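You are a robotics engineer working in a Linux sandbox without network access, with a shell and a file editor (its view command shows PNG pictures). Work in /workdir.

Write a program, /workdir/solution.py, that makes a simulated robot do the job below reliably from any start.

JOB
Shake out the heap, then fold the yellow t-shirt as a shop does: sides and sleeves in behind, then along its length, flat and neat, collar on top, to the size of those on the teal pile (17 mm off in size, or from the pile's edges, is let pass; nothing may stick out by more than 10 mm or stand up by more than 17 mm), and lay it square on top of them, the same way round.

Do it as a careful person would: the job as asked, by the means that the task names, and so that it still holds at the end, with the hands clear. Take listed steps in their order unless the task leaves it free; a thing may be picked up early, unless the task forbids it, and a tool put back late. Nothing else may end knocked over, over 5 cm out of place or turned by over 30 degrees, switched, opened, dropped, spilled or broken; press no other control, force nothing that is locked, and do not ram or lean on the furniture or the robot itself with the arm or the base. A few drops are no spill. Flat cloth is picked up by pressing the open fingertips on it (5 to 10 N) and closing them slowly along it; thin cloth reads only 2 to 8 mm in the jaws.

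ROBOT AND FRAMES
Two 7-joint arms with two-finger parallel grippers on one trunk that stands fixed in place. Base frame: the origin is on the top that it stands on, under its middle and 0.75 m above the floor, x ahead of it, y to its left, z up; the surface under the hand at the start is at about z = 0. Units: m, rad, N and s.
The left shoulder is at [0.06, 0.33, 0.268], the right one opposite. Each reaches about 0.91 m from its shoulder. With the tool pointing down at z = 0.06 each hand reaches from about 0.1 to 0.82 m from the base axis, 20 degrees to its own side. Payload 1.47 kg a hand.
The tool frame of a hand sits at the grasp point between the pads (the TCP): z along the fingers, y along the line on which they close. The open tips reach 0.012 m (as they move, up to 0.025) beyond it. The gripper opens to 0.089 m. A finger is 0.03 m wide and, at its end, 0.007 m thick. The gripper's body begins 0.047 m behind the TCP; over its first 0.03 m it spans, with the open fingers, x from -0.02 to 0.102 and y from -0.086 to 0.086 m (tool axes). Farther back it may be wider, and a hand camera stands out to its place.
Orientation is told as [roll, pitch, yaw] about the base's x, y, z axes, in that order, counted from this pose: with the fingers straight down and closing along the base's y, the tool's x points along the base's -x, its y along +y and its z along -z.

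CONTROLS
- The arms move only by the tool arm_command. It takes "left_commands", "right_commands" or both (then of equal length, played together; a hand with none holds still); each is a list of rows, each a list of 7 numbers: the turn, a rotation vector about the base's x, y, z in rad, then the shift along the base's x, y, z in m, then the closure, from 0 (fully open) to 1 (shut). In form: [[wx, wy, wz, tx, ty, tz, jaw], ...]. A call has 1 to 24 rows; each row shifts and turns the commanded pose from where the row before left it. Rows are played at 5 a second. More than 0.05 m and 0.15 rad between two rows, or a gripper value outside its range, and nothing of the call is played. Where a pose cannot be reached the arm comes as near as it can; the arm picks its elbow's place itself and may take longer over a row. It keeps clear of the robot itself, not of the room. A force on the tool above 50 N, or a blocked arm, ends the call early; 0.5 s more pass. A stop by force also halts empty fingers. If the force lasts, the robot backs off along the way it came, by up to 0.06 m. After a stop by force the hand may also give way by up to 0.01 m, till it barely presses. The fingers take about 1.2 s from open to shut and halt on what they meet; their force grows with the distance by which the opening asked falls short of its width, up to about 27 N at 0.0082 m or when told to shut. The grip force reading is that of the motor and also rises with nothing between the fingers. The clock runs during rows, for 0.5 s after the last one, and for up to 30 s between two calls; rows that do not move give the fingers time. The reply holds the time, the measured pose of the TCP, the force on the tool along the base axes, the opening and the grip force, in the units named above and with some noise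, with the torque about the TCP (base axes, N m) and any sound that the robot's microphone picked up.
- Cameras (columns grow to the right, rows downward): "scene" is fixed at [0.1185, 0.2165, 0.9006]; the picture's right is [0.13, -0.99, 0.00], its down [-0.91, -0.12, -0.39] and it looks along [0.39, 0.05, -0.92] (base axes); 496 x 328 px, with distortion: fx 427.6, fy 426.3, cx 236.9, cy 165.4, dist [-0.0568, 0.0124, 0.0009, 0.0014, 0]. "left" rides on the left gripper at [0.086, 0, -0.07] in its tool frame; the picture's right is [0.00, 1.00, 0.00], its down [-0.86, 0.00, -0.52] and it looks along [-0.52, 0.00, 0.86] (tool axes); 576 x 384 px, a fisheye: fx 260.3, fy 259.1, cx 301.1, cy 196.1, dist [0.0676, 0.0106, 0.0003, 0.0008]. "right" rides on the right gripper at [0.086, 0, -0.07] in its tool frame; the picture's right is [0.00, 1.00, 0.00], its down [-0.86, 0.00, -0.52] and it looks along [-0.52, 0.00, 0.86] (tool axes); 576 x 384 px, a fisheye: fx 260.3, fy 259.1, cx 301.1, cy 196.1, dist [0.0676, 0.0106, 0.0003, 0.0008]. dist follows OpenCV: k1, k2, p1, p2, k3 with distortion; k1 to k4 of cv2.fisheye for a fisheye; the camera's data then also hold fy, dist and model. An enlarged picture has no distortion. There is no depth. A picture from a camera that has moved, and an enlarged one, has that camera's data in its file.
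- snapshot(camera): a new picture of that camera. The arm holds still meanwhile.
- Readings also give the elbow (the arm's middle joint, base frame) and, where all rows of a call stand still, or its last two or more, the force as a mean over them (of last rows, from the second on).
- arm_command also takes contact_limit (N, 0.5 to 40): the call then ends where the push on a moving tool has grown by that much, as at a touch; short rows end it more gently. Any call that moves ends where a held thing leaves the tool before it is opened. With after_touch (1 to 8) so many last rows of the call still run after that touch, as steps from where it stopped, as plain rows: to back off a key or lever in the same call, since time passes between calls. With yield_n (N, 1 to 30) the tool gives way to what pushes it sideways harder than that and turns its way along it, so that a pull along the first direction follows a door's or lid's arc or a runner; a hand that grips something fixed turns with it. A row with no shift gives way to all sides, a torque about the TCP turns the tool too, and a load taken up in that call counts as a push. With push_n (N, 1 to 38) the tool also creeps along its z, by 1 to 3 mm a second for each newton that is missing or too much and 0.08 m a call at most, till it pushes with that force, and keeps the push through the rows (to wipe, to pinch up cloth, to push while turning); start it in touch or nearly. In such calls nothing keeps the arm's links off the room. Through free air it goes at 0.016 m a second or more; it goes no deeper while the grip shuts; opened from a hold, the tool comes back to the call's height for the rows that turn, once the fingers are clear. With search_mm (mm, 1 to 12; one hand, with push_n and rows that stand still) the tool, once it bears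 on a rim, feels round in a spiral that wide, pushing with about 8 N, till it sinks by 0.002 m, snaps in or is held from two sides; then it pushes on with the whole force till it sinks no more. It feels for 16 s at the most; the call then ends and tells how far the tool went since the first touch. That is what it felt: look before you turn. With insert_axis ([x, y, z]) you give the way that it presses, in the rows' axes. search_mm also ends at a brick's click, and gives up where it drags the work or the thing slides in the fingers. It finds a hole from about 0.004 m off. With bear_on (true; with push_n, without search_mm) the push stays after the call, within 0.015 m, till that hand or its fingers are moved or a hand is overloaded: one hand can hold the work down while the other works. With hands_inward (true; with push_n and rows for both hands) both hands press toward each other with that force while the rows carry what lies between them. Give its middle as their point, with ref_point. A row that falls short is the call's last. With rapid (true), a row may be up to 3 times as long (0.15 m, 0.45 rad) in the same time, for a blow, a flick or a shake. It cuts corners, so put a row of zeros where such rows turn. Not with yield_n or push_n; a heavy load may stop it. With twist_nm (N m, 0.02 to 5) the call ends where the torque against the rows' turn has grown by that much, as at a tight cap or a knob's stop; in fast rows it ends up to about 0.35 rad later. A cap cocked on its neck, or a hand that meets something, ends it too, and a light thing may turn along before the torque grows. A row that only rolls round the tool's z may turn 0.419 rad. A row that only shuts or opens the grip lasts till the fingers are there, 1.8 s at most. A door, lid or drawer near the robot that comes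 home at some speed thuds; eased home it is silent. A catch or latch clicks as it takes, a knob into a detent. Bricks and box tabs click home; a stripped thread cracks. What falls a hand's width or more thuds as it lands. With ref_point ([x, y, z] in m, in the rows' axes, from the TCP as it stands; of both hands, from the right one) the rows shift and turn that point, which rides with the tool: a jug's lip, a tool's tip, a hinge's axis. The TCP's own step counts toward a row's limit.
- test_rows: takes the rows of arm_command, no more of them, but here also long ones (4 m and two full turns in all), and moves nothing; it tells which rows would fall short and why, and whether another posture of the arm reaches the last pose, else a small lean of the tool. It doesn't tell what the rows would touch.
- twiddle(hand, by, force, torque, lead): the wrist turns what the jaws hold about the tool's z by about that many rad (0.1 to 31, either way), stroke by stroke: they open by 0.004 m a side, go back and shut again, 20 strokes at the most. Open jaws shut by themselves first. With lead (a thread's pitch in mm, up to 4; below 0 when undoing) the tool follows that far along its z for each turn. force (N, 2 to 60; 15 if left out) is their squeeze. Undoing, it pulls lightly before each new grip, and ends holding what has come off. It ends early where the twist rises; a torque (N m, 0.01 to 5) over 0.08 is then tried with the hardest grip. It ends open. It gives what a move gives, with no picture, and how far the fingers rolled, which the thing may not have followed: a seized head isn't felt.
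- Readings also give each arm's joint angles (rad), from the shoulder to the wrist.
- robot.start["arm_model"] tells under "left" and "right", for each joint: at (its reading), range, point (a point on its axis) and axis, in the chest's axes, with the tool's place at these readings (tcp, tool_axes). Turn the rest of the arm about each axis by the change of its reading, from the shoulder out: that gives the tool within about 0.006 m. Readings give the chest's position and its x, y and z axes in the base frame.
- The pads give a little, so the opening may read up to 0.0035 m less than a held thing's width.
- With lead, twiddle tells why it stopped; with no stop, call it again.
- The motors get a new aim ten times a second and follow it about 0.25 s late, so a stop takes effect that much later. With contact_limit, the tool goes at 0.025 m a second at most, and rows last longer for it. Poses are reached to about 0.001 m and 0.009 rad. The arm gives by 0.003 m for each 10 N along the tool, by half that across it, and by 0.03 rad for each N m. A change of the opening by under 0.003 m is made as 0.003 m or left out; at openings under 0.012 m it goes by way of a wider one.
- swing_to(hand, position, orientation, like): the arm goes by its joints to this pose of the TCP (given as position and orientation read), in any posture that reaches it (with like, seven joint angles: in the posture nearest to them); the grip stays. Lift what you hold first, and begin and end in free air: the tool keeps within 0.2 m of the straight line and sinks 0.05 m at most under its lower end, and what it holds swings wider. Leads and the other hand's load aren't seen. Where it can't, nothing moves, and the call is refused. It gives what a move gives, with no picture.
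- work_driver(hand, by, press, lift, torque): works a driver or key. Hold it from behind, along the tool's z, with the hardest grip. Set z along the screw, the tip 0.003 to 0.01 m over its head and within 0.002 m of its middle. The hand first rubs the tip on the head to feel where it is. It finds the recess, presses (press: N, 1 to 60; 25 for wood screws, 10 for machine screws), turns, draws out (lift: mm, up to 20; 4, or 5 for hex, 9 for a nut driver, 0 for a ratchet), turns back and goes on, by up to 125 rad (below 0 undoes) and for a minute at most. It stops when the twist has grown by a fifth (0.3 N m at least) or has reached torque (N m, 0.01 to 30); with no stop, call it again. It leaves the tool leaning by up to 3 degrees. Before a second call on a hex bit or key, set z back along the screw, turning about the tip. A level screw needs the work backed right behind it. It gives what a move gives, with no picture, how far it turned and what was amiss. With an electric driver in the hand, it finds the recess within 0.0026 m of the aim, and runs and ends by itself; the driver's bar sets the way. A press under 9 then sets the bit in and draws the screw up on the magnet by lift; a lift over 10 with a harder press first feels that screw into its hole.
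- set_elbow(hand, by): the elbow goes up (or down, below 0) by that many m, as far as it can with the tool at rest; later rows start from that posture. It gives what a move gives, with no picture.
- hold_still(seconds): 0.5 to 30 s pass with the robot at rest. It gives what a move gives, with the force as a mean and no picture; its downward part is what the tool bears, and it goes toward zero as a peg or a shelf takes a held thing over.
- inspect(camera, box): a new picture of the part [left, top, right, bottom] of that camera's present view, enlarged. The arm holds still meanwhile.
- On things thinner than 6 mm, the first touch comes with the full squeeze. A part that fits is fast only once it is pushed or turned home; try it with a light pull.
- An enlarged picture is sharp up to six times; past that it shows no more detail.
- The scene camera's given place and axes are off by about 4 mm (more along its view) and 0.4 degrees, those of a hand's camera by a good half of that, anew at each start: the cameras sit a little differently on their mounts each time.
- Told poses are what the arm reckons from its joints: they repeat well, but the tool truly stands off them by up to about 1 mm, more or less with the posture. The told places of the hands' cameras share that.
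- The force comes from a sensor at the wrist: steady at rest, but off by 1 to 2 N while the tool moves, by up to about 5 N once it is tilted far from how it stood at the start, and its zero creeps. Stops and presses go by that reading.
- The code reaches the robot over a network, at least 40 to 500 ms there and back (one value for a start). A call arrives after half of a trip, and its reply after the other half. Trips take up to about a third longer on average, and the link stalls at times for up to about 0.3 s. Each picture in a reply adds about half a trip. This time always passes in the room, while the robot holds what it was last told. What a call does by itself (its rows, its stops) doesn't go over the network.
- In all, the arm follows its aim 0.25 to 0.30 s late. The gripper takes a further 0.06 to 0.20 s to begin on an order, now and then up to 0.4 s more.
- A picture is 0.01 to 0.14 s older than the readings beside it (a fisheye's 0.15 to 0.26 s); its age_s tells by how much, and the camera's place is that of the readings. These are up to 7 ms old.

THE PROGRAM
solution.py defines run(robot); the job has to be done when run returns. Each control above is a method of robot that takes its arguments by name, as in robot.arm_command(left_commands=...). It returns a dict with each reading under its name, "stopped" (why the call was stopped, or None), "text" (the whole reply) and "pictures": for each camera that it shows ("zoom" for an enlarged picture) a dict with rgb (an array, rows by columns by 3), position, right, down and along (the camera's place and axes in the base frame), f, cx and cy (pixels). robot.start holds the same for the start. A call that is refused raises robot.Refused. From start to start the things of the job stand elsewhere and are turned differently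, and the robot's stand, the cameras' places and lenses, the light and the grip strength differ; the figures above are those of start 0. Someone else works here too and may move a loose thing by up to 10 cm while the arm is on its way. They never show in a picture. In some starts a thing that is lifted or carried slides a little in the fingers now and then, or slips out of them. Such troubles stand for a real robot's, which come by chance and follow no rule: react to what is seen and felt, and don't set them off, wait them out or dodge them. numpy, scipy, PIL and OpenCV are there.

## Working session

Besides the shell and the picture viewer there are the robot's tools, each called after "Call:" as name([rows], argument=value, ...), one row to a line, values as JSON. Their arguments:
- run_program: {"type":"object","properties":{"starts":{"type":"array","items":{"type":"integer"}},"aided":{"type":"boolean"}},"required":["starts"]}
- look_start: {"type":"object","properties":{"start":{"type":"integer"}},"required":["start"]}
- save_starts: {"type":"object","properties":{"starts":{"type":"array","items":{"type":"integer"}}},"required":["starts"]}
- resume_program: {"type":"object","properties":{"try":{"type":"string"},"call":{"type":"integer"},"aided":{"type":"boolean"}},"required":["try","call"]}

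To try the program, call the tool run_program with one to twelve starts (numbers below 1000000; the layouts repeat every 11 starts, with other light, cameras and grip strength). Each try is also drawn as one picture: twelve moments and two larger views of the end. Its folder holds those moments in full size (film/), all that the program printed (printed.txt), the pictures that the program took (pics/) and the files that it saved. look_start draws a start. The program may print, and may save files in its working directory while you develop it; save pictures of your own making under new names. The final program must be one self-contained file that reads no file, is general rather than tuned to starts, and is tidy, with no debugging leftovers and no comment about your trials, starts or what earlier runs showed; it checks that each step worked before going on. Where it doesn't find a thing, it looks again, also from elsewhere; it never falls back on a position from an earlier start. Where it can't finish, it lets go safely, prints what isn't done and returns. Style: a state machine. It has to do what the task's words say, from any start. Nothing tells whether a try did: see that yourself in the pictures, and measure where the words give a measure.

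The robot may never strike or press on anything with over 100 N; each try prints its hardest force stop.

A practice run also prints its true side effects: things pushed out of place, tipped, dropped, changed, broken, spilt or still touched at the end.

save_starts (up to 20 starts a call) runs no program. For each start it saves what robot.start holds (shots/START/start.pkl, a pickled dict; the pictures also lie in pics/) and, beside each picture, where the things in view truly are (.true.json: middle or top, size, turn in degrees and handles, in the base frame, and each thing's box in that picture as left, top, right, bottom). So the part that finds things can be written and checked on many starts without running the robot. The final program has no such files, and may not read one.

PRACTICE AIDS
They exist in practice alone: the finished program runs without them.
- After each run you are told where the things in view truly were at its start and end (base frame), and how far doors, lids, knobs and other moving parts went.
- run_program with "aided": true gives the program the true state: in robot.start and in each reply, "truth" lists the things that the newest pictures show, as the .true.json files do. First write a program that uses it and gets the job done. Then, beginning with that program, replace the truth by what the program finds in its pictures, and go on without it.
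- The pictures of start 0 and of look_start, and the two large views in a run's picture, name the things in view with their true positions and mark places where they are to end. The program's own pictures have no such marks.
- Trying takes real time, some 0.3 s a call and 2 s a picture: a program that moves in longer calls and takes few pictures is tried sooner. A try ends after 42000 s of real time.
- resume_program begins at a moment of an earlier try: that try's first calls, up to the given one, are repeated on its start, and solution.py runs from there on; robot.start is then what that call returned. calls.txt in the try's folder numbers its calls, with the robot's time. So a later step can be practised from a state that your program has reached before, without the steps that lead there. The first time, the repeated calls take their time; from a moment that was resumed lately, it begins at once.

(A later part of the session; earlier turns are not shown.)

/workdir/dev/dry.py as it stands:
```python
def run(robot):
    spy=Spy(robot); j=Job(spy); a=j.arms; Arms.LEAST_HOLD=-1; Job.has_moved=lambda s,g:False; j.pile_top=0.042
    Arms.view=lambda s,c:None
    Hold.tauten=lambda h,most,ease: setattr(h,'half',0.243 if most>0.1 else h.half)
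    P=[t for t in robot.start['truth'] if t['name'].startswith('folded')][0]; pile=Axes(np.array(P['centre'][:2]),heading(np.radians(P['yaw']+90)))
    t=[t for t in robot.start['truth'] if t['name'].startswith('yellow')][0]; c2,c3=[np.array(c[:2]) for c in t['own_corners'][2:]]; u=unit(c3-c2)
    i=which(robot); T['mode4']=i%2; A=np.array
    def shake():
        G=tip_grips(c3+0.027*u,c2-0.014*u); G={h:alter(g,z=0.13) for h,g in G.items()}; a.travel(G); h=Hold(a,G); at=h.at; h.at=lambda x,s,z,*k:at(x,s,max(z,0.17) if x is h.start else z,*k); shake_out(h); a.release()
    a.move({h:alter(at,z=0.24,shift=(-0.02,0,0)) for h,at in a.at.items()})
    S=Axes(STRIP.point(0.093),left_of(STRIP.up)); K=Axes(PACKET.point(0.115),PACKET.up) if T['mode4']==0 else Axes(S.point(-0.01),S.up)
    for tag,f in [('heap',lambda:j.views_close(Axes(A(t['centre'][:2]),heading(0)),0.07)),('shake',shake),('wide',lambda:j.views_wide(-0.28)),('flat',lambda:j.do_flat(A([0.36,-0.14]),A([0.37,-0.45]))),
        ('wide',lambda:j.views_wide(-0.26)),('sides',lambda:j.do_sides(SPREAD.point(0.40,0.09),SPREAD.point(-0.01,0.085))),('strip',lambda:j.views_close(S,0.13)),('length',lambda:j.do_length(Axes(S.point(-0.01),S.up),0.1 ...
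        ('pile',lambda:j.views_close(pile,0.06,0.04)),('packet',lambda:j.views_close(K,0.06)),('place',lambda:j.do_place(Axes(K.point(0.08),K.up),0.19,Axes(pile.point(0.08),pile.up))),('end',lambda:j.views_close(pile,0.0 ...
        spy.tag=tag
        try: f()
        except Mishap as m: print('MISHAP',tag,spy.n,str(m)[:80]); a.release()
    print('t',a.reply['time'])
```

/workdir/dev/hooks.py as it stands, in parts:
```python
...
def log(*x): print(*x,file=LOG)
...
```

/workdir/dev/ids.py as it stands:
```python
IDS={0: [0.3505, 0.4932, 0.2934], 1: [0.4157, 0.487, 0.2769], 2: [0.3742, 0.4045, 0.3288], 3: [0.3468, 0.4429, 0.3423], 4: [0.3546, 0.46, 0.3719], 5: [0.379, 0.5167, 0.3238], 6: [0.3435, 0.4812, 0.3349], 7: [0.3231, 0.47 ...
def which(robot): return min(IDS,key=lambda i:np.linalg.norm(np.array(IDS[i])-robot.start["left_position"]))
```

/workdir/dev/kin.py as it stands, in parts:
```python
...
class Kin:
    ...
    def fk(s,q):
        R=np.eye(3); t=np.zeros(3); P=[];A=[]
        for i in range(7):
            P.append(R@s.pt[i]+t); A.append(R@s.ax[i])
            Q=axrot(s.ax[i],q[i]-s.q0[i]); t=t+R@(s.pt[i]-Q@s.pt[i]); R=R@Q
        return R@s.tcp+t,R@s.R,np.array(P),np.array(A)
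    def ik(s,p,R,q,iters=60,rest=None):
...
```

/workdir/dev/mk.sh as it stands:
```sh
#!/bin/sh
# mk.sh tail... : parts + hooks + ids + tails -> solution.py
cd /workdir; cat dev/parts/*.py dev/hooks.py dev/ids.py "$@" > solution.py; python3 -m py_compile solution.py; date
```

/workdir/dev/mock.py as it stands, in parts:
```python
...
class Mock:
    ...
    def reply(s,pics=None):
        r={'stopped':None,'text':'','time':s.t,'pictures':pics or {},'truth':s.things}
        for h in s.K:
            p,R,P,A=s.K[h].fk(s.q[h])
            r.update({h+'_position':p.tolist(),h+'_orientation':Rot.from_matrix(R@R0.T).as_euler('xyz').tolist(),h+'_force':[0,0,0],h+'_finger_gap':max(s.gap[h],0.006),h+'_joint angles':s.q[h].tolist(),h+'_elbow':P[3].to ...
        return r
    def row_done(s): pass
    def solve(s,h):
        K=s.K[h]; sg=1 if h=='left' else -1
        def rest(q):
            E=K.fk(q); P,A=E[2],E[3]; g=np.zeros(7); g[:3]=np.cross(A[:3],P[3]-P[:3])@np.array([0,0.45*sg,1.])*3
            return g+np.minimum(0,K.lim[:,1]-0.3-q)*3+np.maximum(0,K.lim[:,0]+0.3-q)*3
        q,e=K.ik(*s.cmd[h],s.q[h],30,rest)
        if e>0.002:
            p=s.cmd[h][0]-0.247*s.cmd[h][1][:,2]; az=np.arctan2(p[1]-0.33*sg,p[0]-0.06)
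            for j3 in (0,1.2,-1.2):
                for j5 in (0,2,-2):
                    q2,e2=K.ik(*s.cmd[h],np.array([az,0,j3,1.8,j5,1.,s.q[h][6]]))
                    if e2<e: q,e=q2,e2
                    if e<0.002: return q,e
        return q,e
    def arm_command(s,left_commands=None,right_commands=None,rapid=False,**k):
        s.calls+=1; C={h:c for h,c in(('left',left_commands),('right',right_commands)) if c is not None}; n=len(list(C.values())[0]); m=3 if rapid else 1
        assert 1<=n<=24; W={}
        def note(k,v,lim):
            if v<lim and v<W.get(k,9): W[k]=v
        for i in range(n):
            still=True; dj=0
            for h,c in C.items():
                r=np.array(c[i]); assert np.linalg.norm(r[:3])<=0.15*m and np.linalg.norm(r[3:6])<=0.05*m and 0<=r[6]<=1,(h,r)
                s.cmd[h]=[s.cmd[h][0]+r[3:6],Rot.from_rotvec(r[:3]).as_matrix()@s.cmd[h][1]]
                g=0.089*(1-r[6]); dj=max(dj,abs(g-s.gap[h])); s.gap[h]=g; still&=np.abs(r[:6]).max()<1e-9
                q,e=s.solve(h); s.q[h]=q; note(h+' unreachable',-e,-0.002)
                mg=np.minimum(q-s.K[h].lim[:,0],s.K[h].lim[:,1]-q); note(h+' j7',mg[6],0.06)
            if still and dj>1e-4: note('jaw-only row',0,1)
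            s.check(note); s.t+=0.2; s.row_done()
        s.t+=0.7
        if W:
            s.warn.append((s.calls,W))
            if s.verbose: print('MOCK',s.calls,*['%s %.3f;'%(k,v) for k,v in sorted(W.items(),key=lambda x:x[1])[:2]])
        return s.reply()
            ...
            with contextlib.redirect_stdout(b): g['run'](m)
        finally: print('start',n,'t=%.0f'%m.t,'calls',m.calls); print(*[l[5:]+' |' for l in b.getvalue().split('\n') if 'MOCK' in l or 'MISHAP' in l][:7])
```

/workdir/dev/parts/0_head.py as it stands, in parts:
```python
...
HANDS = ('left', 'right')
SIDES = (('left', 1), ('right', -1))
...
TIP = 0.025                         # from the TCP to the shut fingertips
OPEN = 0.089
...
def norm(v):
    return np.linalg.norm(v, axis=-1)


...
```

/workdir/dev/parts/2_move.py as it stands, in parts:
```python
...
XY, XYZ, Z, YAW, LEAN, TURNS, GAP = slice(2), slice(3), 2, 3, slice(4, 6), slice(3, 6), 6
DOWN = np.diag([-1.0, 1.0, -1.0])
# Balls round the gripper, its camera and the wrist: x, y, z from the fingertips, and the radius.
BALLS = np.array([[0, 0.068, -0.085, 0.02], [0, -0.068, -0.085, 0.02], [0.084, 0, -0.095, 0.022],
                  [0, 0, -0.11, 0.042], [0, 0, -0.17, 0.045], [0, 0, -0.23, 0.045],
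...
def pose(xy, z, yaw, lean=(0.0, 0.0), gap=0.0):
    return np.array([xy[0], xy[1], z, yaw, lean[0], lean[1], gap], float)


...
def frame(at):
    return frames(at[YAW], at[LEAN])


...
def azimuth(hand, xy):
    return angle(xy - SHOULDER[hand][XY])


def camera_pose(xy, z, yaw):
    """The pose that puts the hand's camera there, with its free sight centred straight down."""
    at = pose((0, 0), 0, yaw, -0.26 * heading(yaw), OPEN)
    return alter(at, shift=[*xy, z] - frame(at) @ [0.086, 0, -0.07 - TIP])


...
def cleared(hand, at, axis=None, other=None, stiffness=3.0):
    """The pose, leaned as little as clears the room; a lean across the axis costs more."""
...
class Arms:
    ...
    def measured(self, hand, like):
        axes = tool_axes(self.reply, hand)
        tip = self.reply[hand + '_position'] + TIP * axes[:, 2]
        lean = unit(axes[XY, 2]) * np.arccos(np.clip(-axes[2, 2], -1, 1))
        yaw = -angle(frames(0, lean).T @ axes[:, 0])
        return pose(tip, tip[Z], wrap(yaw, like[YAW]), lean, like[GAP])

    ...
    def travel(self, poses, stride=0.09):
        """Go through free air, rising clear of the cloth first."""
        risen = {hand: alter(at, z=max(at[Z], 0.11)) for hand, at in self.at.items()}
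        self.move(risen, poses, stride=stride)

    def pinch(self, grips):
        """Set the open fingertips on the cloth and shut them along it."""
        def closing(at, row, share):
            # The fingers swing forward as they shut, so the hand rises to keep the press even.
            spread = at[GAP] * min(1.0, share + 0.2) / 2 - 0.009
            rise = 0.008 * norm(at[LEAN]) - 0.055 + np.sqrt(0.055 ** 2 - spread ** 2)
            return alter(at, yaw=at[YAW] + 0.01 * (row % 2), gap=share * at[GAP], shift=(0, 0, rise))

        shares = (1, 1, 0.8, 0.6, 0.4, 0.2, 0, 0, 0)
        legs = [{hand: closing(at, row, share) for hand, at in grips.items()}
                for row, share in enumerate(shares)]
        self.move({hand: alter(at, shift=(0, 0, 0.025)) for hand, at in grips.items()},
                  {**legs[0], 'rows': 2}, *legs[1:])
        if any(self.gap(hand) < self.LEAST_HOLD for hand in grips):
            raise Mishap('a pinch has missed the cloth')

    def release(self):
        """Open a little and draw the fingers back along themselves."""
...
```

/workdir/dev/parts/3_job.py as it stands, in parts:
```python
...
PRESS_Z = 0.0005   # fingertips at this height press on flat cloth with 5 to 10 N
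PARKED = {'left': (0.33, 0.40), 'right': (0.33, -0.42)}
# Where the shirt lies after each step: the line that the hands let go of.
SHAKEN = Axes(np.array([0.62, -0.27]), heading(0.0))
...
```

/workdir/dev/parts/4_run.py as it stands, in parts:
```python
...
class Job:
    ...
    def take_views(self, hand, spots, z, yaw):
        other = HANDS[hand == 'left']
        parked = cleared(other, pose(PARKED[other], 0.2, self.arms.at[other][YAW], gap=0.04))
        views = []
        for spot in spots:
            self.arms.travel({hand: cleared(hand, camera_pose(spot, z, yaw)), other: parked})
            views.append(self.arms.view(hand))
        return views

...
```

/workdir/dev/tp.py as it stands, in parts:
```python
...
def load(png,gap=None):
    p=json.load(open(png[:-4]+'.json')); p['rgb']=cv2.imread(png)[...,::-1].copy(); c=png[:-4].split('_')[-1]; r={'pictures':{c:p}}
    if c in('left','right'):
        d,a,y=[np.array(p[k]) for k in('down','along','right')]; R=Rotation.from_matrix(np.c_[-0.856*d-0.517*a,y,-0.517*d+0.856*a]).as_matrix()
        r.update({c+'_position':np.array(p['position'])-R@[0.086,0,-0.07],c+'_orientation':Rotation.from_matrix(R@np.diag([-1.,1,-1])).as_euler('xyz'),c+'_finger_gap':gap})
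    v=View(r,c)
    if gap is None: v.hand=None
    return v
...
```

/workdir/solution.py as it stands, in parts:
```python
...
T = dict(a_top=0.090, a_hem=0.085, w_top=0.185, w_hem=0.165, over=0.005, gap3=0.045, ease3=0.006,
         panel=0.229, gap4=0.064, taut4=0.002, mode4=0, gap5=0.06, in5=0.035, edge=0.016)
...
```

```bash
cd /workdir; for s in 0 1 2 4 6 10; do echo "== $s"; grep -B1 -m1 TEXT runs/010_start$s/log.txt | sed 's/f\[[^]]*\] g[0-9.]*//g' | cut -c1-520; done; cat runs/010_*/log.txt | grep TEXT | sed 's/[0-9.]\+/N/g' | sort | uniq -c | sort -rn | cut -c1-330 | head
```

```text
== 0
[ 365s t=115.5 #43] place arm_command 19 l [0.505, -0.092, 0.107]  r [0.56, -0.239, 0.109]  q [3.04, -1.31, -1.6, 1.55, -1.44, 1.56, 0.28] [2.11, -0.52, -1.94, 2.22, -0.61, 0.63, 1.74]
   TEXT left hand out of reach, approached as far as the arm can: row 4 (row 4: joint 1 at its end (1 is at the shoulder); short by 0.004 m and 0.0 rad) left joints allow a turn about the tool's z of: [3.316, -2.793] right joints allow a turn about the tool's z of: [1.745, -5.061]
== 1
[ 280s t=89.6 #27] strip arm_command 7 l [0.36, -0.196, 0.203]  r [0.329, -0.422, 0.225]  q [1.45, 1.35, -1.85, 0.77, -1.58, -1.61, 3.06] [1.24, -1.58, -0.88, 2.5, -0.99, 1.96, -0.33]
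   TEXT left hand out of reach, approached as far as the arm can: row 7 (row 7: joint 6, 7 at its end (1 is at the shoulder); short by 0.045 m and 0.209 rad) left joints allow a turn about the tool's z of: [6.109, 0.0] right joints allow a turn about the tool's z of: [4.887, -2.967]
== 2
[ 184s t=60.7 #22] sides arm_command 9 l [0.569, -0.064, 0.146]  r [0.238, -0.205, 0.134]  q [3.06, -1.29, -1.58, 1.3, -1.36, 1.63, -1.51] [1.54, -0.96, -0.97, 2.77, -0.6, 1.35, 0.93]
   TEXT left hand out of reach, approached as far as the arm can: row 9 (row 9: joint 1 at its end (1 is at the shoulder); short by 0.072 m and 0.192 rad) left joints allow a turn about the tool's z of: [1.396, -4.538] right joints allow a turn about the tool's z of: [3.665, -4.538]
== 4
[ 396s t=124.5 #43] place arm_command 17 l [0.5, -0.093, 0.109]  r [0.535, -0.248, 0.139]  q [3.06, -1.36, -1.55, 1.54, -1.48, 1.63, 0.28] [1.84, -0.5, -1.67, 2.28, -0.59, 0.7, 1.73]
   TEXT left hand out of reach, approached as far as the arm can: row 5 (row 5: joint 1 at its end (1 is at the shoulder); short by 0.04 m and 0.07 rad) left joints allow a turn about the tool's z of: [3.316, -2.793] right joints allow a turn about the tool's z of: [1.745, -5.236]
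== 6
[ 167s t=54.8 #18] flat arm_command 7 l [0.208, -0.158, 0.046]  r [0.278, -0.429, 0.053]  q [1.1, 0.44, 0.29, 2.05, -0.63, 0.77, 0.47] [-2.43, -0.85, 1.64, 2.53, -2.14, -1.05, 2.94]
   TEXT left hand out of reach, approached as far as the arm can: row 5 (row 5: the arm would meet the other arm; short by 0.006 m and 0.0 rad) left joints allow a turn about the tool's z of: [3.84, -3.142] right joints allow a turn about the tool's z of: [0.175, -6.283]
== 10
[ 352s t=113.7 #43] place arm_command 19 l [0.502, -0.094, 0.109]  r [0.536, -0.247, 0.14]  q [3.06, -1.29, -1.62, 1.53, -1.42, 1.57, 0.28] [1.85, -0.48, -1.68, 2.28, -0.56, 0.7, 1.7]
   TEXT left hand out of reach, approached as far as the arm can: row 5 (row 5: joint 1 at its end (1 is at the shoulder); short by 0.041 m and 0.07 rad) left joints allow a turn about the tool's z of: [3.316, -2.793] right joints allow a turn about the tool's z of: [1.745, -5.236]
     32    TEXT left hand out of reach, approached as far as the arm can: row N (row N: joint N at its end (N is at the shoulder); short by N m and N rad) left joints allow a turn about the tool's z of: [N, -N] right joints allow a turn about the tool's z of: [N, -N]
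     14    TEXT left hand out of reach, approached as far as the arm can: row N (row N: joint N, N at its end (N is at the shoulder); short by N m and N rad) left joints allow a turn about the tool's z of: [N, N] right joints allow a turn about the tool's z of: [N, -N]
      4    TEXT left hand out of reach, approached as far as the arm can: row N (row N: the arm would meet the other arm; short by N m and N rad) left joints allow a turn about the tool's z of: [N, -N] right joints allow a turn about the tool's z of: [N, -N]
      1    TEXT left hand out of reach, approached as far as the arm can: row N (row N: the arm would meet the other arm; short by N m and N rad) right hand out of reach, approached as far as the arm can: row N (row N: the arm would meet the other arm; short by N m and N rad) left joints allow a turn about the tool's z of: [N, -
```

```bash
cd /workdir; grep arm_command runs/010_start0/log.txt | sed 's/f\[[^]]*\] g[0-9.]*//g; s/arm_command//; s/\[ *[0-9]*s //; s/, /,/g' | cut -c1-190 | head -46
```

```text
t=1.4 #1]   3 l [0.33,0.493,0.265]  r [0.439,-0.002,0.264]  q [-0.93,-0.59,0.31,2.44,0.18,1.27,2.43] [0.51,-0.03,0.22,2.0,-0.04,1.02,-2.39]
t=5.4 #2] heap  16 l [0.373,0.357,0.215]  r [0.329,-0.421,0.226]  q [0.25,-0.55,-0.45,2.55,0.04,1.13,-1.73] [0.02,-0.69,-0.3,2.62,-0.2,1.2,-2.51]
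t=6.5 #3] heap  2 l [0.443,0.356,0.215]  r [0.33,-0.42,0.225]  q [0.34,-0.27,-0.51,2.33,0.14,1.09,-1.8] [0.02,-0.69,-0.29,2.62,-0.2,1.2,-2.51]
t=7.6 #4] heap  2 l [0.513,0.357,0.216]  r [0.329,-0.42,0.225]  q [0.37,-0.01,-0.54,2.09,0.28,1.12,-1.88] [0.02,-0.69,-0.29,2.62,-0.2,1.2,-2.51]
t=11.2 #5] shake  13 l [0.547,0.325,0.155]  r [0.335,0.264,0.153]  q [0.49,0.16,-0.5,2.09,0.09,0.92,0.18] [0.58,0.62,0.58,1.61,0.01,0.78,2.12]
t=15.2 #6] shake  16 l [0.363,0.121,0.414]  r [0.362,-0.061,0.414]  q [0.34,-0.56,0.26,2.08,-0.03,1.35,2.16] [0.57,-0.4,0.21,1.97,-0.13,1.36,0.54]
t=18.9 #7] shake  11 l [0.325,-0.027,0.434]  r [0.325,-0.512,0.434]  q [0.36,-0.19,0.57,1.66,-0.06,1.53,2.5] [0.41,-0.84,-0.58,2.0,-0.41,1.66,-0.38]
t=21.3 #8] shake  4 l [0.297,-0.027,0.434]  r [0.296,-0.513,0.434]  q [0.37,-0.26,0.59,1.7,-0.02,1.54,2.52] [0.37,-0.91,-0.54,2.04,-0.42,1.71,-0.38]
t=25.8 #9] shake  15 l [0.612,-0.027,0.036]  r [0.609,-0.514,0.035]  q [0.42,0.74,0.21,1.65,-0.6,0.57,2.62] [2.07,-0.66,-2.48,2.09,-0.86,0.21,-0.02]
t=28.7 #10] shake  7 l [0.598,-0.027,0.092]  r [0.588,-0.513,0.09]  q [0.41,0.6,0.25,1.71,-0.55,0.65,2.58] [1.84,-0.53,-2.24,2.19,-0.73,0.3,-0.13]
t=31.3 #11] wide  8 l [0.33,0.399,0.224]  r [0.368,-0.065,0.34]  q [-0.12,-0.69,-0.12,2.64,-0.07,1.18,1.38] [0.97,-0.09,-0.14,1.8,-0.19,1.62,2.41]
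t=33.4 #12] wide  3 l [0.331,0.401,0.225]  r [0.369,-0.215,0.34]  q [-0.12,-0.68,-0.12,2.63,-0.08,1.19,1.39] [0.9,-0.43,-0.29,2.1,-0.33,1.61,2.22]
t=35.5 #13] wide  3 l [0.331,0.401,0.225]  r [0.37,-0.364,0.341]  q [-0.12,-0.68,-0.12,2.63,-0.08,1.19,1.39] [0.78,-0.66,-0.47,2.22,-0.52,1.63,1.98]
t=38.5 #14] flat  11 l [0.374,-0.158,0.135]  r [0.381,-0.432,0.136]  q [0.72,0.48,0.33,1.7,-0.18,1.0,-0.43] [0.77,-0.62,-1.06,2.61,-0.66,0.98,1.75]
t=42.4 #15] flat  12 l [0.374,-0.158,0.025]  r [0.382,-0.432,0.025]  q [0.75,0.66,0.28,1.76,-0.24,0.76,-0.38] [1.32,-0.31,-1.74,2.68,-0.68,0.5,1.73]
t=46.7 #16] flat  17 l [0.587,-0.081,0.451]  r [0.639,-0.35,0.451]  q [0.93,0.26,0.02,1.59,-1.46,1.11,0.2] [1.03,-0.34,-1.18,2.28,-0.74,-0.34,1.9]
t=50.6 #17] flat  16 l [0.211,-0.157,0.033]  r [0.274,-0.427,0.033]  q [1.1,0.47,0.27,2.05,-0.65,0.75,0.48] [0.64,-0.6,-1.3,2.88,-0.81,0.82,1.49]
t=52.7 #18] flat  7 l [0.197,-0.16,0.091]  r [0.28,-0.431,0.093]  q [1.09,0.35,0.33,2.05,-0.55,0.86,0.42] [0.51,-0.79,-1.05,2.82,-0.7,1.09,1.48]
t=55.2 #19] wide  8 l [0.331,0.4,0.226]  r [0.369,-0.044,0.34]  q [0.54,-0.86,-0.64,2.6,-0.48,1.32,-1.15] [0.96,-0.04,-0.11,1.74,-0.17,1.63,2.43]
t=57.3 #20] wide  3 l [0.331,0.4,0.225]  r [0.369,-0.194,0.34]  q [0.54,-0.86,-0.64,2.61,-0.48,1.32,-1.15] [0.87,-0.38,-0.24,2.07,-0.29,1.6,2.24]
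t=58.6 #21] wide  3 l [0.331,0.4,0.225]  r [0.369,-0.346,0.34]  q [0.54,-0.86,-0.64,2.61,-0.48,1.32,-1.15] [0.75,-0.63,-0.42,2.22,-0.48,1.62,2.0]
t=62.1 #22] sides  9 l [0.603,-0.127,0.137]  r [0.237,-0.205,0.134]  q [0.9,1.01,-0.41,0.83,0.3,1.3,-2.33] [1.33,-0.78,-0.8,2.79,-0.42,1.24,0.75]
t=66.0 #23] sides  12 l [0.603,-0.126,0.026]  r [0.237,-0.204,0.027]  q [0.9,1.12,-0.37,0.96,0.31,1.07,-2.34] [1.53,-0.39,-1.13,2.91,-0.45,0.72,0.64]
t=69.8 #24] sides  15 l [0.478,0.055,0.386]  r [0.287,-0.273,0.386]  q [1.31,-0.36,-0.6,2.06,-0.38,0.92,-1.24] [1.24,-1.07,-0.24,2.37,-0.63,1.81,-0.09]
t=74.2 #25] sides  18 l [0.477,0.055,0.033]  r [0.289,-0.273,0.033]  q [0.27,0.45,0.46,2.52,0.6,-0.48,-2.08] [1.64,-0.76,-1.36,2.85,-1.16,1.15,0.25]
t=76.4 #26] sides  7 l [0.452,0.069,0.083]  r [0.291,-0.259,0.092]  q [0.27,0.19,0.49,2.65,0.66,-0.34,-2.05] [1.56,-0.87,-1.1,2.8,-0.97,1.34,0.19]
t=80.6 #27] strip  7 l [0.345,-0.238,0.215]  r [0.329,-0.42,0.225]  q [1.9,0.64,-0.99,1.58,0.46,0.99,0.34] [1.1,-1.4,-0.89,2.52,-0.91,1.8,-0.43]
t=82.8 #28] strip  3 l [0.41,-0.126,0.216]  r [0.329,-0.42,0.225]  q [1.96,0.41,-1.13,1.9,0.36,0.84,0.18] [1.1,-1.4,-0.89,2.52,-0.91,1.8,-0.43]
t=84.1 #29] strip  3 l [0.474,-0.013,0.215]  r [0.329,-0.42,0.225]  q [1.94,0.22,-1.29,2.08,0.25,0.75,0.0] [1.1,-1.4,-0.89,2.52,-0.91,1.8,-0.43]
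t=86.8 #30] length  6 l [0.397,-0.13,0.138]  r [0.527,-0.205,0.139]  q [1.68,0.61,-0.91,1.72,0.55,1.08,0.07] [2.19,-0.73,-1.76,1.98,-0.66,1.18,1.23]
t=90.8 #31] length  12 l [0.398,-0.128,0.028]  r [0.527,-0.204,0.029]  q [1.59,0.78,-0.77,1.78,0.69,0.87,-0.01] [2.34,-0.87,-2.01,2.03,-0.84,0.99,1.3]
t=94.5 #32] length  15 l [0.586,-0.059,0.248]  r [0.641,-0.2,0.249]  q [1.69,0.76,-1.14,1.64,-0.12,0.78,-0.28] [1.92,-0.54,-1.72,2.18,-0.8,0.22,1.87]
t=97.3 #33] length  10 l [0.373,-0.15,0.035]  r [0.428,-0.29,0.036]  q [1.86,0.84,-0.82,1.83,0.13,0.7,-0.04] [1.85,-0.3,-2.16,2.79,-1.03,-0.14,1.86]
t=99.6 #34] length  7 l [0.351,-0.16,0.091]  r [0.412,-0.302,0.092]  q [1.96,0.75,-0.91,1.82,0.1,0.82,-0.03] [1.04,-0.65,-1.38,2.86,-1.06,0.31,1.8]
t=102.2 #35] pile  6 l [0.156,0.125,0.254]  r [0.329,-0.42,0.226]  q [1.91,-1.45,-0.55,2.79,-0.58,1.48,0.14] [0.72,-1.02,-0.8,2.57,-0.66,1.44,1.49]
t=103.4 #36] pile  2 l [0.216,0.125,0.255]  r [0.329,-0.42,0.226]  q [1.88,-1.42,-0.7,2.7,-0.7,1.49,0.01] [0.72,-1.02,-0.79,2.57,-0.66,1.44,1.49]
t=104.6 #37] pile  2 l [0.276,0.124,0.254]  r [0.329,-0.42,0.226]  q [1.9,-1.37,-0.84,2.58,-0.81,1.49,-0.1] [0.72,-1.02,-0.8,2.57,-0.66,1.44,1.49]
t=106.4 #38] packet  5 l [0.426,-0.139,0.215]  r [0.329,-0.42,0.226]  q [2.93,-0.89,-1.65,1.76,-0.98,1.15,0.3] [0.72,-1.02,-0.79,2.57,-0.66,1.44,1.49]
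t=107.5 #39] packet  2 l [0.481,-0.116,0.215]  r [0.329,-0.421,0.226]  q [2.9,-0.93,-1.68,1.68,-0.98,1.16,0.18] [0.72,-1.02,-0.79,2.58,-0.66,1.44,1.49]
t=108.6 #40] packet  2 l [0.536,-0.093,0.216]  r [0.329,-0.421,0.226]  q [2.9,-0.97,-1.72,1.55,-0.97,1.2,0.05] [0.72,-1.02,-0.79,2.58,-0.66,1.44,1.49]
t=110.7 #41] place  6 l [0.55,-0.07,0.138]  r [0.605,-0.217,0.14]  q [2.97,-1.04,-1.85,1.5,-1.01,1.24,0.03] [2.4,-0.52,-2.08,1.96,-0.65,0.83,1.81]
t=113.8 #42] place  12 l [0.549,-0.071,0.03]  r [0.607,-0.215,0.03]  q [3.0,-1.18,-1.98,1.55,-1.15,1.08,0.09] [2.59,-0.78,-2.28,1.87,-0.82,0.83,1.91]
t=115.5 #43] place  19 l [0.505,-0.092,0.107]  r [0.56,-0.239,0.109]  q [3.04,-1.31,-1.6,1.55,-1.44,1.56,0.28] [2.11,-0.52,-1.94,2.22,-0.61,0.63,1.74]
t=116.6 #44] place  15 l [0.502,-0.093,0.108]  r [0.535,-0.243,0.139]  q [3.06,-1.31,-1.6,1.54,-1.43,1.58,0.28] [1.87,-0.43,-1.7,2.28,-0.5,0.68,1.68]
t=117.5 #45] place  15 l [0.5,-0.094,0.113]  r [0.524,-0.25,0.154]  q [3.06,-1.3,-1.6,1.55,-1.43,1.59,0.29] [1.7,-0.41,-1.53,2.33,-0.48,0.7,1.65]
t=118.7 #46] place  15 l [0.496,-0.094,0.118]  r [0.518,-0.253,0.162]  q [3.06,-1.29,-1.59,1.56,-1.43,1.59,0.31] [1.61,-0.43,-1.44,2.35,-0.48,0.7,1.65]
```

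```bash
cd /workdir; cat > dev/qs.sh <<'E'
#!/bin/sh
grep "arm_command\|swing_to" $1/log.txt | sed 's/f\[[^]]*\] g[0-9.]*//g; s/arm_command//; s/\[ *[0-9]*s //; s/, /,/g; s/ l \[.*\] *q / /' | cut -c1-150
E
chmod +x dev/qs.sh; dev/qs.sh runs/010_start6 | sed -n '1,2p;5,6p;9,11p;14,18p'; echo; dev/qs.sh runs/010_start2 | sed -n '5,7p;9,11p;14,19p;22p'; python3 -c "
import pickle;d=pickle.load(open('shots/0/start.pkl','rb'));print(d['arm_model']['left']['range'],d['arm_model']['right']['range'])"
```

```text
t=1.2 #1]   2 [-0.92,-0.64,0.32,2.47,0.19,1.29,2.43] [0.73,-0.06,0.09,2.0,0.01,1.2,-2.32]
t=5.4 #2] heap  16 [0.2,-0.5,-0.54,2.49,0.0,1.16,-1.85] [0.18,-0.72,-0.43,2.61,-0.3,1.22,-2.4]
t=11.6 #5] shake  12 [0.46,0.15,-0.6,2.11,0.1,0.91,0.18] [0.79,0.74,0.38,1.34,0.13,0.94,1.94]
t=15.6 #6] shake  15 [0.37,-0.56,0.24,2.08,-0.04,1.36,2.17] [0.76,-0.39,0.07,1.97,-0.19,1.36,0.6]
t=26.0 #9] shake  15 [0.43,0.74,0.21,1.66,-0.6,0.57,2.62] [1.83,-0.85,-2.2,2.04,-1.25,0.41,0.2]
t=28.5 #10] shake  7 [0.42,0.59,0.24,1.72,-0.55,0.65,2.58] [1.64,-0.74,-2.01,2.14,-1.1,0.47,0.1]
t=31.8 #11] wide  8 [-0.1,-0.69,-0.13,2.64,-0.09,1.19,1.4] [1.17,-0.1,-0.34,1.8,-0.2,1.63,2.42]
t=39.7 #14] flat  11 [0.75,0.47,0.3,1.71,-0.15,0.99,-0.44] [0.92,-0.78,-1.17,2.58,-0.82,1.1,1.88]
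t=43.8 #15] flat  12 [0.78,0.65,0.25,1.76,-0.22,0.75,-0.4] [1.24,-0.64,-1.7,2.64,-1.06,0.74,1.98]
t=48.2 #16] flat  17 [0.96,0.26,-0.02,1.59,-1.45,1.1,0.2] [0.69,-0.12,-1.0,2.17,-1.14,-0.51,2.43]
t=52.5 #17] flat  16 [1.1,0.47,0.28,2.05,-0.65,0.74,0.49] [-2.45,-0.96,1.67,2.57,-2.02,-1.1,2.83]
t=54.8 #18] flat  7 [1.1,0.44,0.29,2.05,-0.63,0.77,0.47] [-2.43,-0.85,1.64,2.53,-2.14,-1.05,2.94]

t=10.4 #5] shake  12 [0.85,0.29,-0.91,2.08,0.26,0.74,0.17] [0.72,0.72,0.33,1.34,0.2,0.99,1.81]
t=14.9 #6] shake  15 [0.7,-0.53,0.02,2.08,-0.19,1.37,2.31] [0.77,-0.39,0.07,1.96,-0.2,1.36,0.61]
t=17.9 #7] shake  11 [0.79,-0.16,0.21,1.65,-0.14,1.54,2.56] [0.61,-0.94,-0.62,1.99,-0.53,1.73,-0.24]
t=23.4 #9] shake  15 [0.64,0.72,-0.04,1.67,-0.33,0.51,2.45] [1.81,-0.88,-2.17,2.03,-1.28,0.44,0.22]
t=26.2 #10] shake  7 [0.66,0.58,-0.03,1.73,-0.31,0.6,2.44] [1.63,-0.77,-1.99,2.13,-1.14,0.5,0.13]
t=29.1 #11] wide  8 [0.19,-0.73,-0.37,2.63,-0.26,1.22,1.57] [1.2,-0.09,-0.36,1.8,-0.21,1.63,2.42]
t=36.0 #14] flat  11 [1.07,0.46,-0.09,1.71,0.04,0.98,-0.57] [0.94,-0.82,-1.18,2.58,-0.85,1.13,1.9]
t=39.9 #15] flat  12 [1.06,0.64,-0.07,1.76,0.06,0.74,-0.58] [1.24,-0.69,-1.69,2.63,-1.11,0.78,2.02]
t=44.0 #16] flat  17 [1.35,0.28,-0.49,1.6,-1.34,1.0,0.19] [1.38,-0.84,-1.28,2.09,-1.94,0.19,2.74]
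t=48.1 #17] flat  16 [1.44,0.45,-0.08,2.07,-0.44,0.66,0.34] [0.75,-0.88,-1.44,2.84,-1.05,1.04,1.68]
t=50.1 #18] flat  7 [1.45,0.33,-0.05,2.06,-0.4,0.81,0.32] [0.66,-0.98,-1.18,2.79,-0.87,1.24,1.62]
t=53.3 #19] wide  8 [0.84,-1.07,-0.81,2.58,-0.69,1.48,-0.93] [1.21,-0.04,-0.36,1.74,-0.18,1.64,2.43]
t=60.7 #22] sides  9 [3.06,-1.29,-1.58,1.3,-1.36,1.63,-1.51] [1.54,-0.96,-0.97,2.77,-0.6,1.35,0.93]
[[-3.05433, 3.05433], [-2.02458, 2.05949], [-3.05433, 3.05433], [-0.05236, 3.15905], [-3.05433, 3.05433], [-1.65806, 3.10669], [-3.05433, 3.05433]] [[-3.05433, 3.05433], [-2.02458, 2.05949], [-3.05433, 3.05433], [-0.05236, 3.15905], [-3.05433, 3.05433], [-1.65806, 3.10669], [-3.05433, 3.05433]]
```

```bash
cd /workdir; cat > dev/fitctl.py <<'E'
import sys,re,io,contextlib,pickle; sys.path.insert(0,'dev')
from mock import *
data=[]
for n in (0,1,2,4,6,10):
    Q=[]
    for l in open(f'runs/010_start{n}/log.txt'):
        if 'TEXT' in l: Q.pop(); break
        m=re.search(r' q (\[.*?\]) (\[.*?\])',l); Q.append({'left':np.array(eval(m[1])),'right':np.array(eval(m[2]))})
    class M(Mock):
        def check(s,note): pass
        def arm_command(s,**k):
            i=s.calls
            if i>=len(Q): raise KeyboardInterrupt
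            for h in('left','right'):
                if k.get(h+'_commands'):
                    p,R=s.cmd[h]; W=[]
                    for r in k[h+'_commands']: p=p+r[3:6]; R=Rot.from_rotvec(r[:3]).as_matrix()@R; W.append((p,R))
                    data.append((n,i,h,s.K[h],Q[i-1][h] if i else s.K[h].q0,s.cmd[h],W,Q[i][h]))
            return Mock.arm_command(s,**k)
    g={'__name__':'__main__'}; exec(open('solution.py').read(),g)
    try:
        with contextlib.redirect_stdout(io.StringIO()): g['run'](M(n))
    except KeyboardInterrupt: pass
pickle.dump(data,open('dev/ctl.pkl','wb')); print(len(data))
E
python3 dev/fitctl.py; cat > dev/fitctl2.py <<'E'
import sys,pickle; sys.path.insert(0,'dev')
from kin import *
data=[d for d in pickle.load(open('dev/ctl.pkl','rb')) if d[0] in(0,2)]
def sim(K,q,c,W,gain,rest,wr,sub=2,lam=0.03):
    q=q.copy(); p0,R0=c
    for p1,R1 in W:
        rv=Rot.from_matrix(R1@R0.T).as_rotvec()
        for j in range(1,sub+1):
            p=p0+(p1-p0)*j/sub; R=Rot.from_rotvec(rv*j/sub).as_matrix()@R0
            for it in range(3):
                pp,RR,P,A=K.fk(q); e=np.r_[p-pp,wr*Rot.from_matrix(R@RR.T).as_rotvec()]
                J=np.vstack([np.cross(A,pp-P).T,wr*A.T]); Ji=J.T@np.linalg.inv(J@J.T+lam**2*np.eye(6)); d=Ji@e
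                if it==0 and gain: nv=np.linalg.svd(J)[2][-1]; d+=gain*nv*(nv@(rest(K,q)))
                q+=d
        p0,R0=p1,R1
    return q
if __name__=='__main__':
  for name,gain,rest in [('none',0,None),('q0',0.02,lambda K,q:K.q0-q),('mid',0.02,lambda K,q:K.lim.mean(1)-q),('mid',0.005,lambda K,q:K.lim.mean(1)-q),('-mid',-0.005,lambda K,q:K.lim.mean(1)-q)]:
    E=np.array([np.abs(sim(K,q,c,W,gain,rest,0.3)-q1).max() for n,i,h,K,q,c,W,q1 in data])
    print(name,gain,np.round(np.percentile(E,[25,50,75,90,100]),3))
E
python3 dev/fitctl2.py
```

```text
380
none 0 [0.007 0.011 0.017 0.031 2.765]
q0 0.02 [0.059 0.172 0.423 0.691 2.515]
mid 0.02 [0.065 0.129 0.272 0.465 2.108]
mid 0.005 [0.016 0.035 0.077 0.128 2.745]
-mid -0.005 [0.02  0.04  0.089 0.134 2.78 ]
```

```bash
cd /workdir
python3 - <<'E'
s=open('dev/mock.py').read()
a=s.index('    def solve(s,h):'); b=s.index('    def arm_command')
s=s[:a]+'''    def solve(s,h):
        K=s.K[h]; q=s.q[h].copy(); p0,R0_,_,_=K.fk(q); p1,R1=s.cmd[h]; rv=Rot.from_matrix(R1@R0_.T).as_rotvec()
        for j in (0.25,0.5,0.75,1,1,1,1,1,1,1,1):
            p=p0+(p1-p0)*j; R=Rot.from_rotvec(rv*j).as_matrix()@R0_
            pp,RR,P,A=K.fk(q); e=np.r_[p-pp,0.3*Rot.from_matrix(R@RR.T).as_rotvec()]
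            if j==1 and np.linalg.norm(e)<3e-4: break
            J=np.vstack([np.cross(A,pp-P).T,0.3*A.T]); q+=J.T@np.linalg.solve(J@J.T+0.02**2*np.eye(6),e)
        s.jump=np.abs(q-s.q[h]).max()
        return q,np.linalg.norm(e)
    def swing_to(s,hand,position,orientation,like):
        s.calls+=1; s.t+=2; s.cmd[hand]=[np.array(position),Rot.from_euler('xyz',orientation).as_matrix()@R0]
        q,e=s.K[hand].ik(*s.cmd[hand],like); assert e<0.002,('swing',hand,e); s.swing=max(getattr(s,'swing',0),np.abs(q-s.q[hand]).max()); s.q[hand]=q; return s.reply()
'''+s[b:]
s=s.replace("note(h+' j7',mg[6],0.06)","mg[3]+=0.12; note(h+' j%d'%(mg.argmin()+1),mg.min(),0.25); note(h+' jump',0.9*m**0.5-s.jump,0)")
s=s.replace("print('MOCK',s.calls,","print('MOCK',s.calls,getattr(s,'tag',''),").replace("print('start',n,'t=%.0f'%m.t,'calls',m.calls)","print('start',n,'t=%.0f'%m.t,'calls',m.calls,'swing %.1f'%getattr(m,'swing',0),end=' ')")
open('dev/mock.py','w').write(s)
f='dev/parts/2_move.py'; s=open(f).read()
s=s.replace('''    def pinch(self, grips):''','''    def unwind(self, hand):
        """Bring the elbow back over the arm; the joints wind up as the hand goes round."""
        at, sign = self.at[hand], dict(SIDES)[hand]
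        bearing = azimuth(hand, at[XY])
        like = np.array([-sign * bearing, -0.65, 0, 2.6, 0, 1.15, sign * (at[YAW] - bearing + np.pi)])
        if np.abs(self.reply[hand + '_joint angles'] - like).max() < 0.3:
            return
        try:
            self.reply = self.robot.swing_to(
                hand=hand, position=(at[XYZ] - TIP * frame(at)[:, 2]).tolist(), like=like.tolist(),
                orientation=Rotation.from_matrix(frame(at) @ DOWN).as_euler('xyz').tolist())
        except self.robot.Refused:
            return
        self.at = {**self.at, hand: self.measured(hand, at)}

    def park(self):
        self.travel({hand: cleared(hand, pose(PARKED[hand], 0.2, at[YAW], gap=OPEN))
                     for hand, at in self.at.items()})
        for hand in HANDS:
            self.unwind(hand)

    def pinch(self, grips):''')
s=s.replace('''DOWN = np.diag([-1.0, 1.0, -1.0])
''','''DOWN = np.diag([-1.0, 1.0, -1.0])
PARKED = {'left': (0.35, 0.36), 'right': (0.35, -0.40)}
''')
open(f,'w').write(s)
f='dev/parts/3_job.py'; s=open(f).read()
s=s.replace("PARKED = {'left': (0.33, 0.40), 'right': (0.33, -0.42)}\n","")
open(f,'w').write(s)
f='dev/parts/4_run.py'; s=open(f).read()
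s=s.replace('''        other = HANDS[hand == 'left']
        parked = cleared(other, pose(PARKED[other], 0.2, self.arms.at[other][YAW], gap=0.04))
        views = []
''','''        self.arms.park()
        views = []
''').replace("camera_pose(spot, z, yaw)), other: parked})","camera_pose(spot, z, yaw))})")
open(f,'w').write(s)
f='dev/dry.py'; s=open(f).read()
s=s.replace("spy.tag=tag\n","spy.tag=tag\n        if type(robot).__name__=='Mock': robot.tag=tag\n").replace("except Mishap as m: print('MISHAP',tag,spy.n,str(m)[:80]); a.release()","except Exception as m: print('MISHAP',tag,spy.n,repr(m)[:80]); return")
open(f,'w').write(s)
E
dev/mk.sh dev/dry.py; (python3 dev/mock.py 0 1 2 3 4 5 > /tmp/m1 2>&1 & python3 dev/mock.py 6 7 8 9 10 > /tmp/m2 2>&1; wait); cat /tmp/m1 /tmp/m2 | cut -c1-420
```

```text
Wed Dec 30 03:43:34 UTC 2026
start 0 t=142 calls 64 swing 3.4 9 shake arms fore/wrist -0.040; arms fore/axis -0.040; | 12 shake left fore pole -0.006; | 34 strip left j1 -0.539; left j3 -0.324; | 42 length arms cam/axis 0.001; | 43 length arms wrist/fore 0.004; arms axis/fore 0.004; | 45 pile arms wrist/fore 0.005; arms axis/fore 0.005; |
start 1 t=144 calls 66 swing 3.4 36 strip left j1 -0.550; left j3 -0.334; | 45 length arms wrist/fore -0.012; arms axis/fore -0.012; | 46 length arms wrist/fore -0.009; arms axis/fore -0.009; | 47 pile arms wrist/fore -0.017; arms axis/fore -0.017; | 58 place arms wrist/fore -0.028; arms axis/fore -0.028; | 59 place arms cam/axis 0.002; |
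start 2 t=145 calls 66 swing 3.4 36 strip left j1 -0.559; left j3 -0.344; | 44 length arms cam/axis 0.001; | 45 length arms wrist/fore 0.004; arms axis/fore 0.004; | 47 pile arms wrist/fore 0.005; arms axis/fore 0.005; |
start 3 t=139 calls 64 swing 3.4 8 shake right fore pole -0.012; | 35 strip left j1 -0.550; left j3 -0.335; | 44 length arms wrist/fore -0.013; arms axis/fore -0.013; | 45 length arms wrist/fore -0.009; arms axis/fore -0.009; | 46 pile arms wrist/fore -0.018; arms axis/fore -0.018; | 57 place arms wrist/fore -0.028; arms axis/fore -0.028; |
start 4 t=145 calls 66 swing 3.4 36 strip left j1 -0.563; left j3 -0.348; | 44 length arms cam/axis 0.001; | 45 length arms wrist/fore 0.004; arms axis/fore 0.004; | 47 pile arms wrist/fore 0.005; arms axis/fore 0.005; |
start 5 t=142 calls 65 swing 3.4 9 shake arms fore/wrist 0.003; arms fore/axis 0.003; | 36 strip left j1 -0.553; left j3 -0.338; | 45 length arms wrist/fore -0.012; arms axis/fore -0.012; | 46 length arms wrist/fore -0.009; arms axis/fore -0.009; | 47 pile arms wrist/fore -0.017; arms axis/fore -0.017; | 58 place arms wrist/fore -0.028; arms axis/fore -0.028; |
start 6 t=145 calls 66 swing 3.4 9 shake arms fore/wrist -0.020; arms fore/axis -0.020; | 12 shake left fore pole -0.012; | 14 wide left fore pole 0.005; | 36 strip left j1 -0.549; left j3 -0.334; | 44 length arms cam/axis 0.001; | 45 length arms wrist/fore 0.004; arms axis/fore 0.004; | 47 pile arms wrist/fore 0.005; arms axis/fore 0.005; |
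start 7 t=142 calls 65 swing 3.4 36 strip left j1 -0.538; left j3 -0.323; | 45 length arms wrist/fore -0.013; arms axis/fore -0.013; | 46 length arms wrist/fore -0.009; arms axis/fore -0.009; | 47 pile arms wrist/fore -0.018; arms axis/fore -0.018; | 58 place arms wrist/fore -0.028; arms axis/fore -0.028; |
start 8 t=143 calls 65 swing 3.4 8 shake arms fore/wrist -0.054; arms fore/axis -0.054; | 11 shake left fore pole -0.013; | 13 wide left fore pole 0.004; | 35 strip left j1 -0.548; left j3 -0.333; | 43 length arms cam/axis 0.001; | 44 length arms wrist/fore 0.004; arms axis/fore 0.004; | 46 pile arms wrist/fore 0.005; arms axis/fore 0.005; |
start 9 t=142 calls 65 swing 3.4 36 strip left j1 -0.567; left j3 -0.352; | 45 length arms wrist/fore -0.013; arms axis/fore -0.013; | 46 length arms wrist/fore -0.009; arms axis/fore -0.009; | 47 pile arms wrist/fore -0.018; arms axis/fore -0.018; | 58 place arms wrist/fore -0.028; arms axis/fore -0.028; |
start 10 t=145 calls 66 swing 3.4 36 strip left j1 -0.553; left j3 -0.338; | 44 length arms cam/axis 0.001; | 45 length arms wrist/fore 0.004; arms axis/fore 0.004; | 47 pile arms wrist/fore 0.005; arms axis/fore 0.005; | 58 place arms cam/axis -0.006; |
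```

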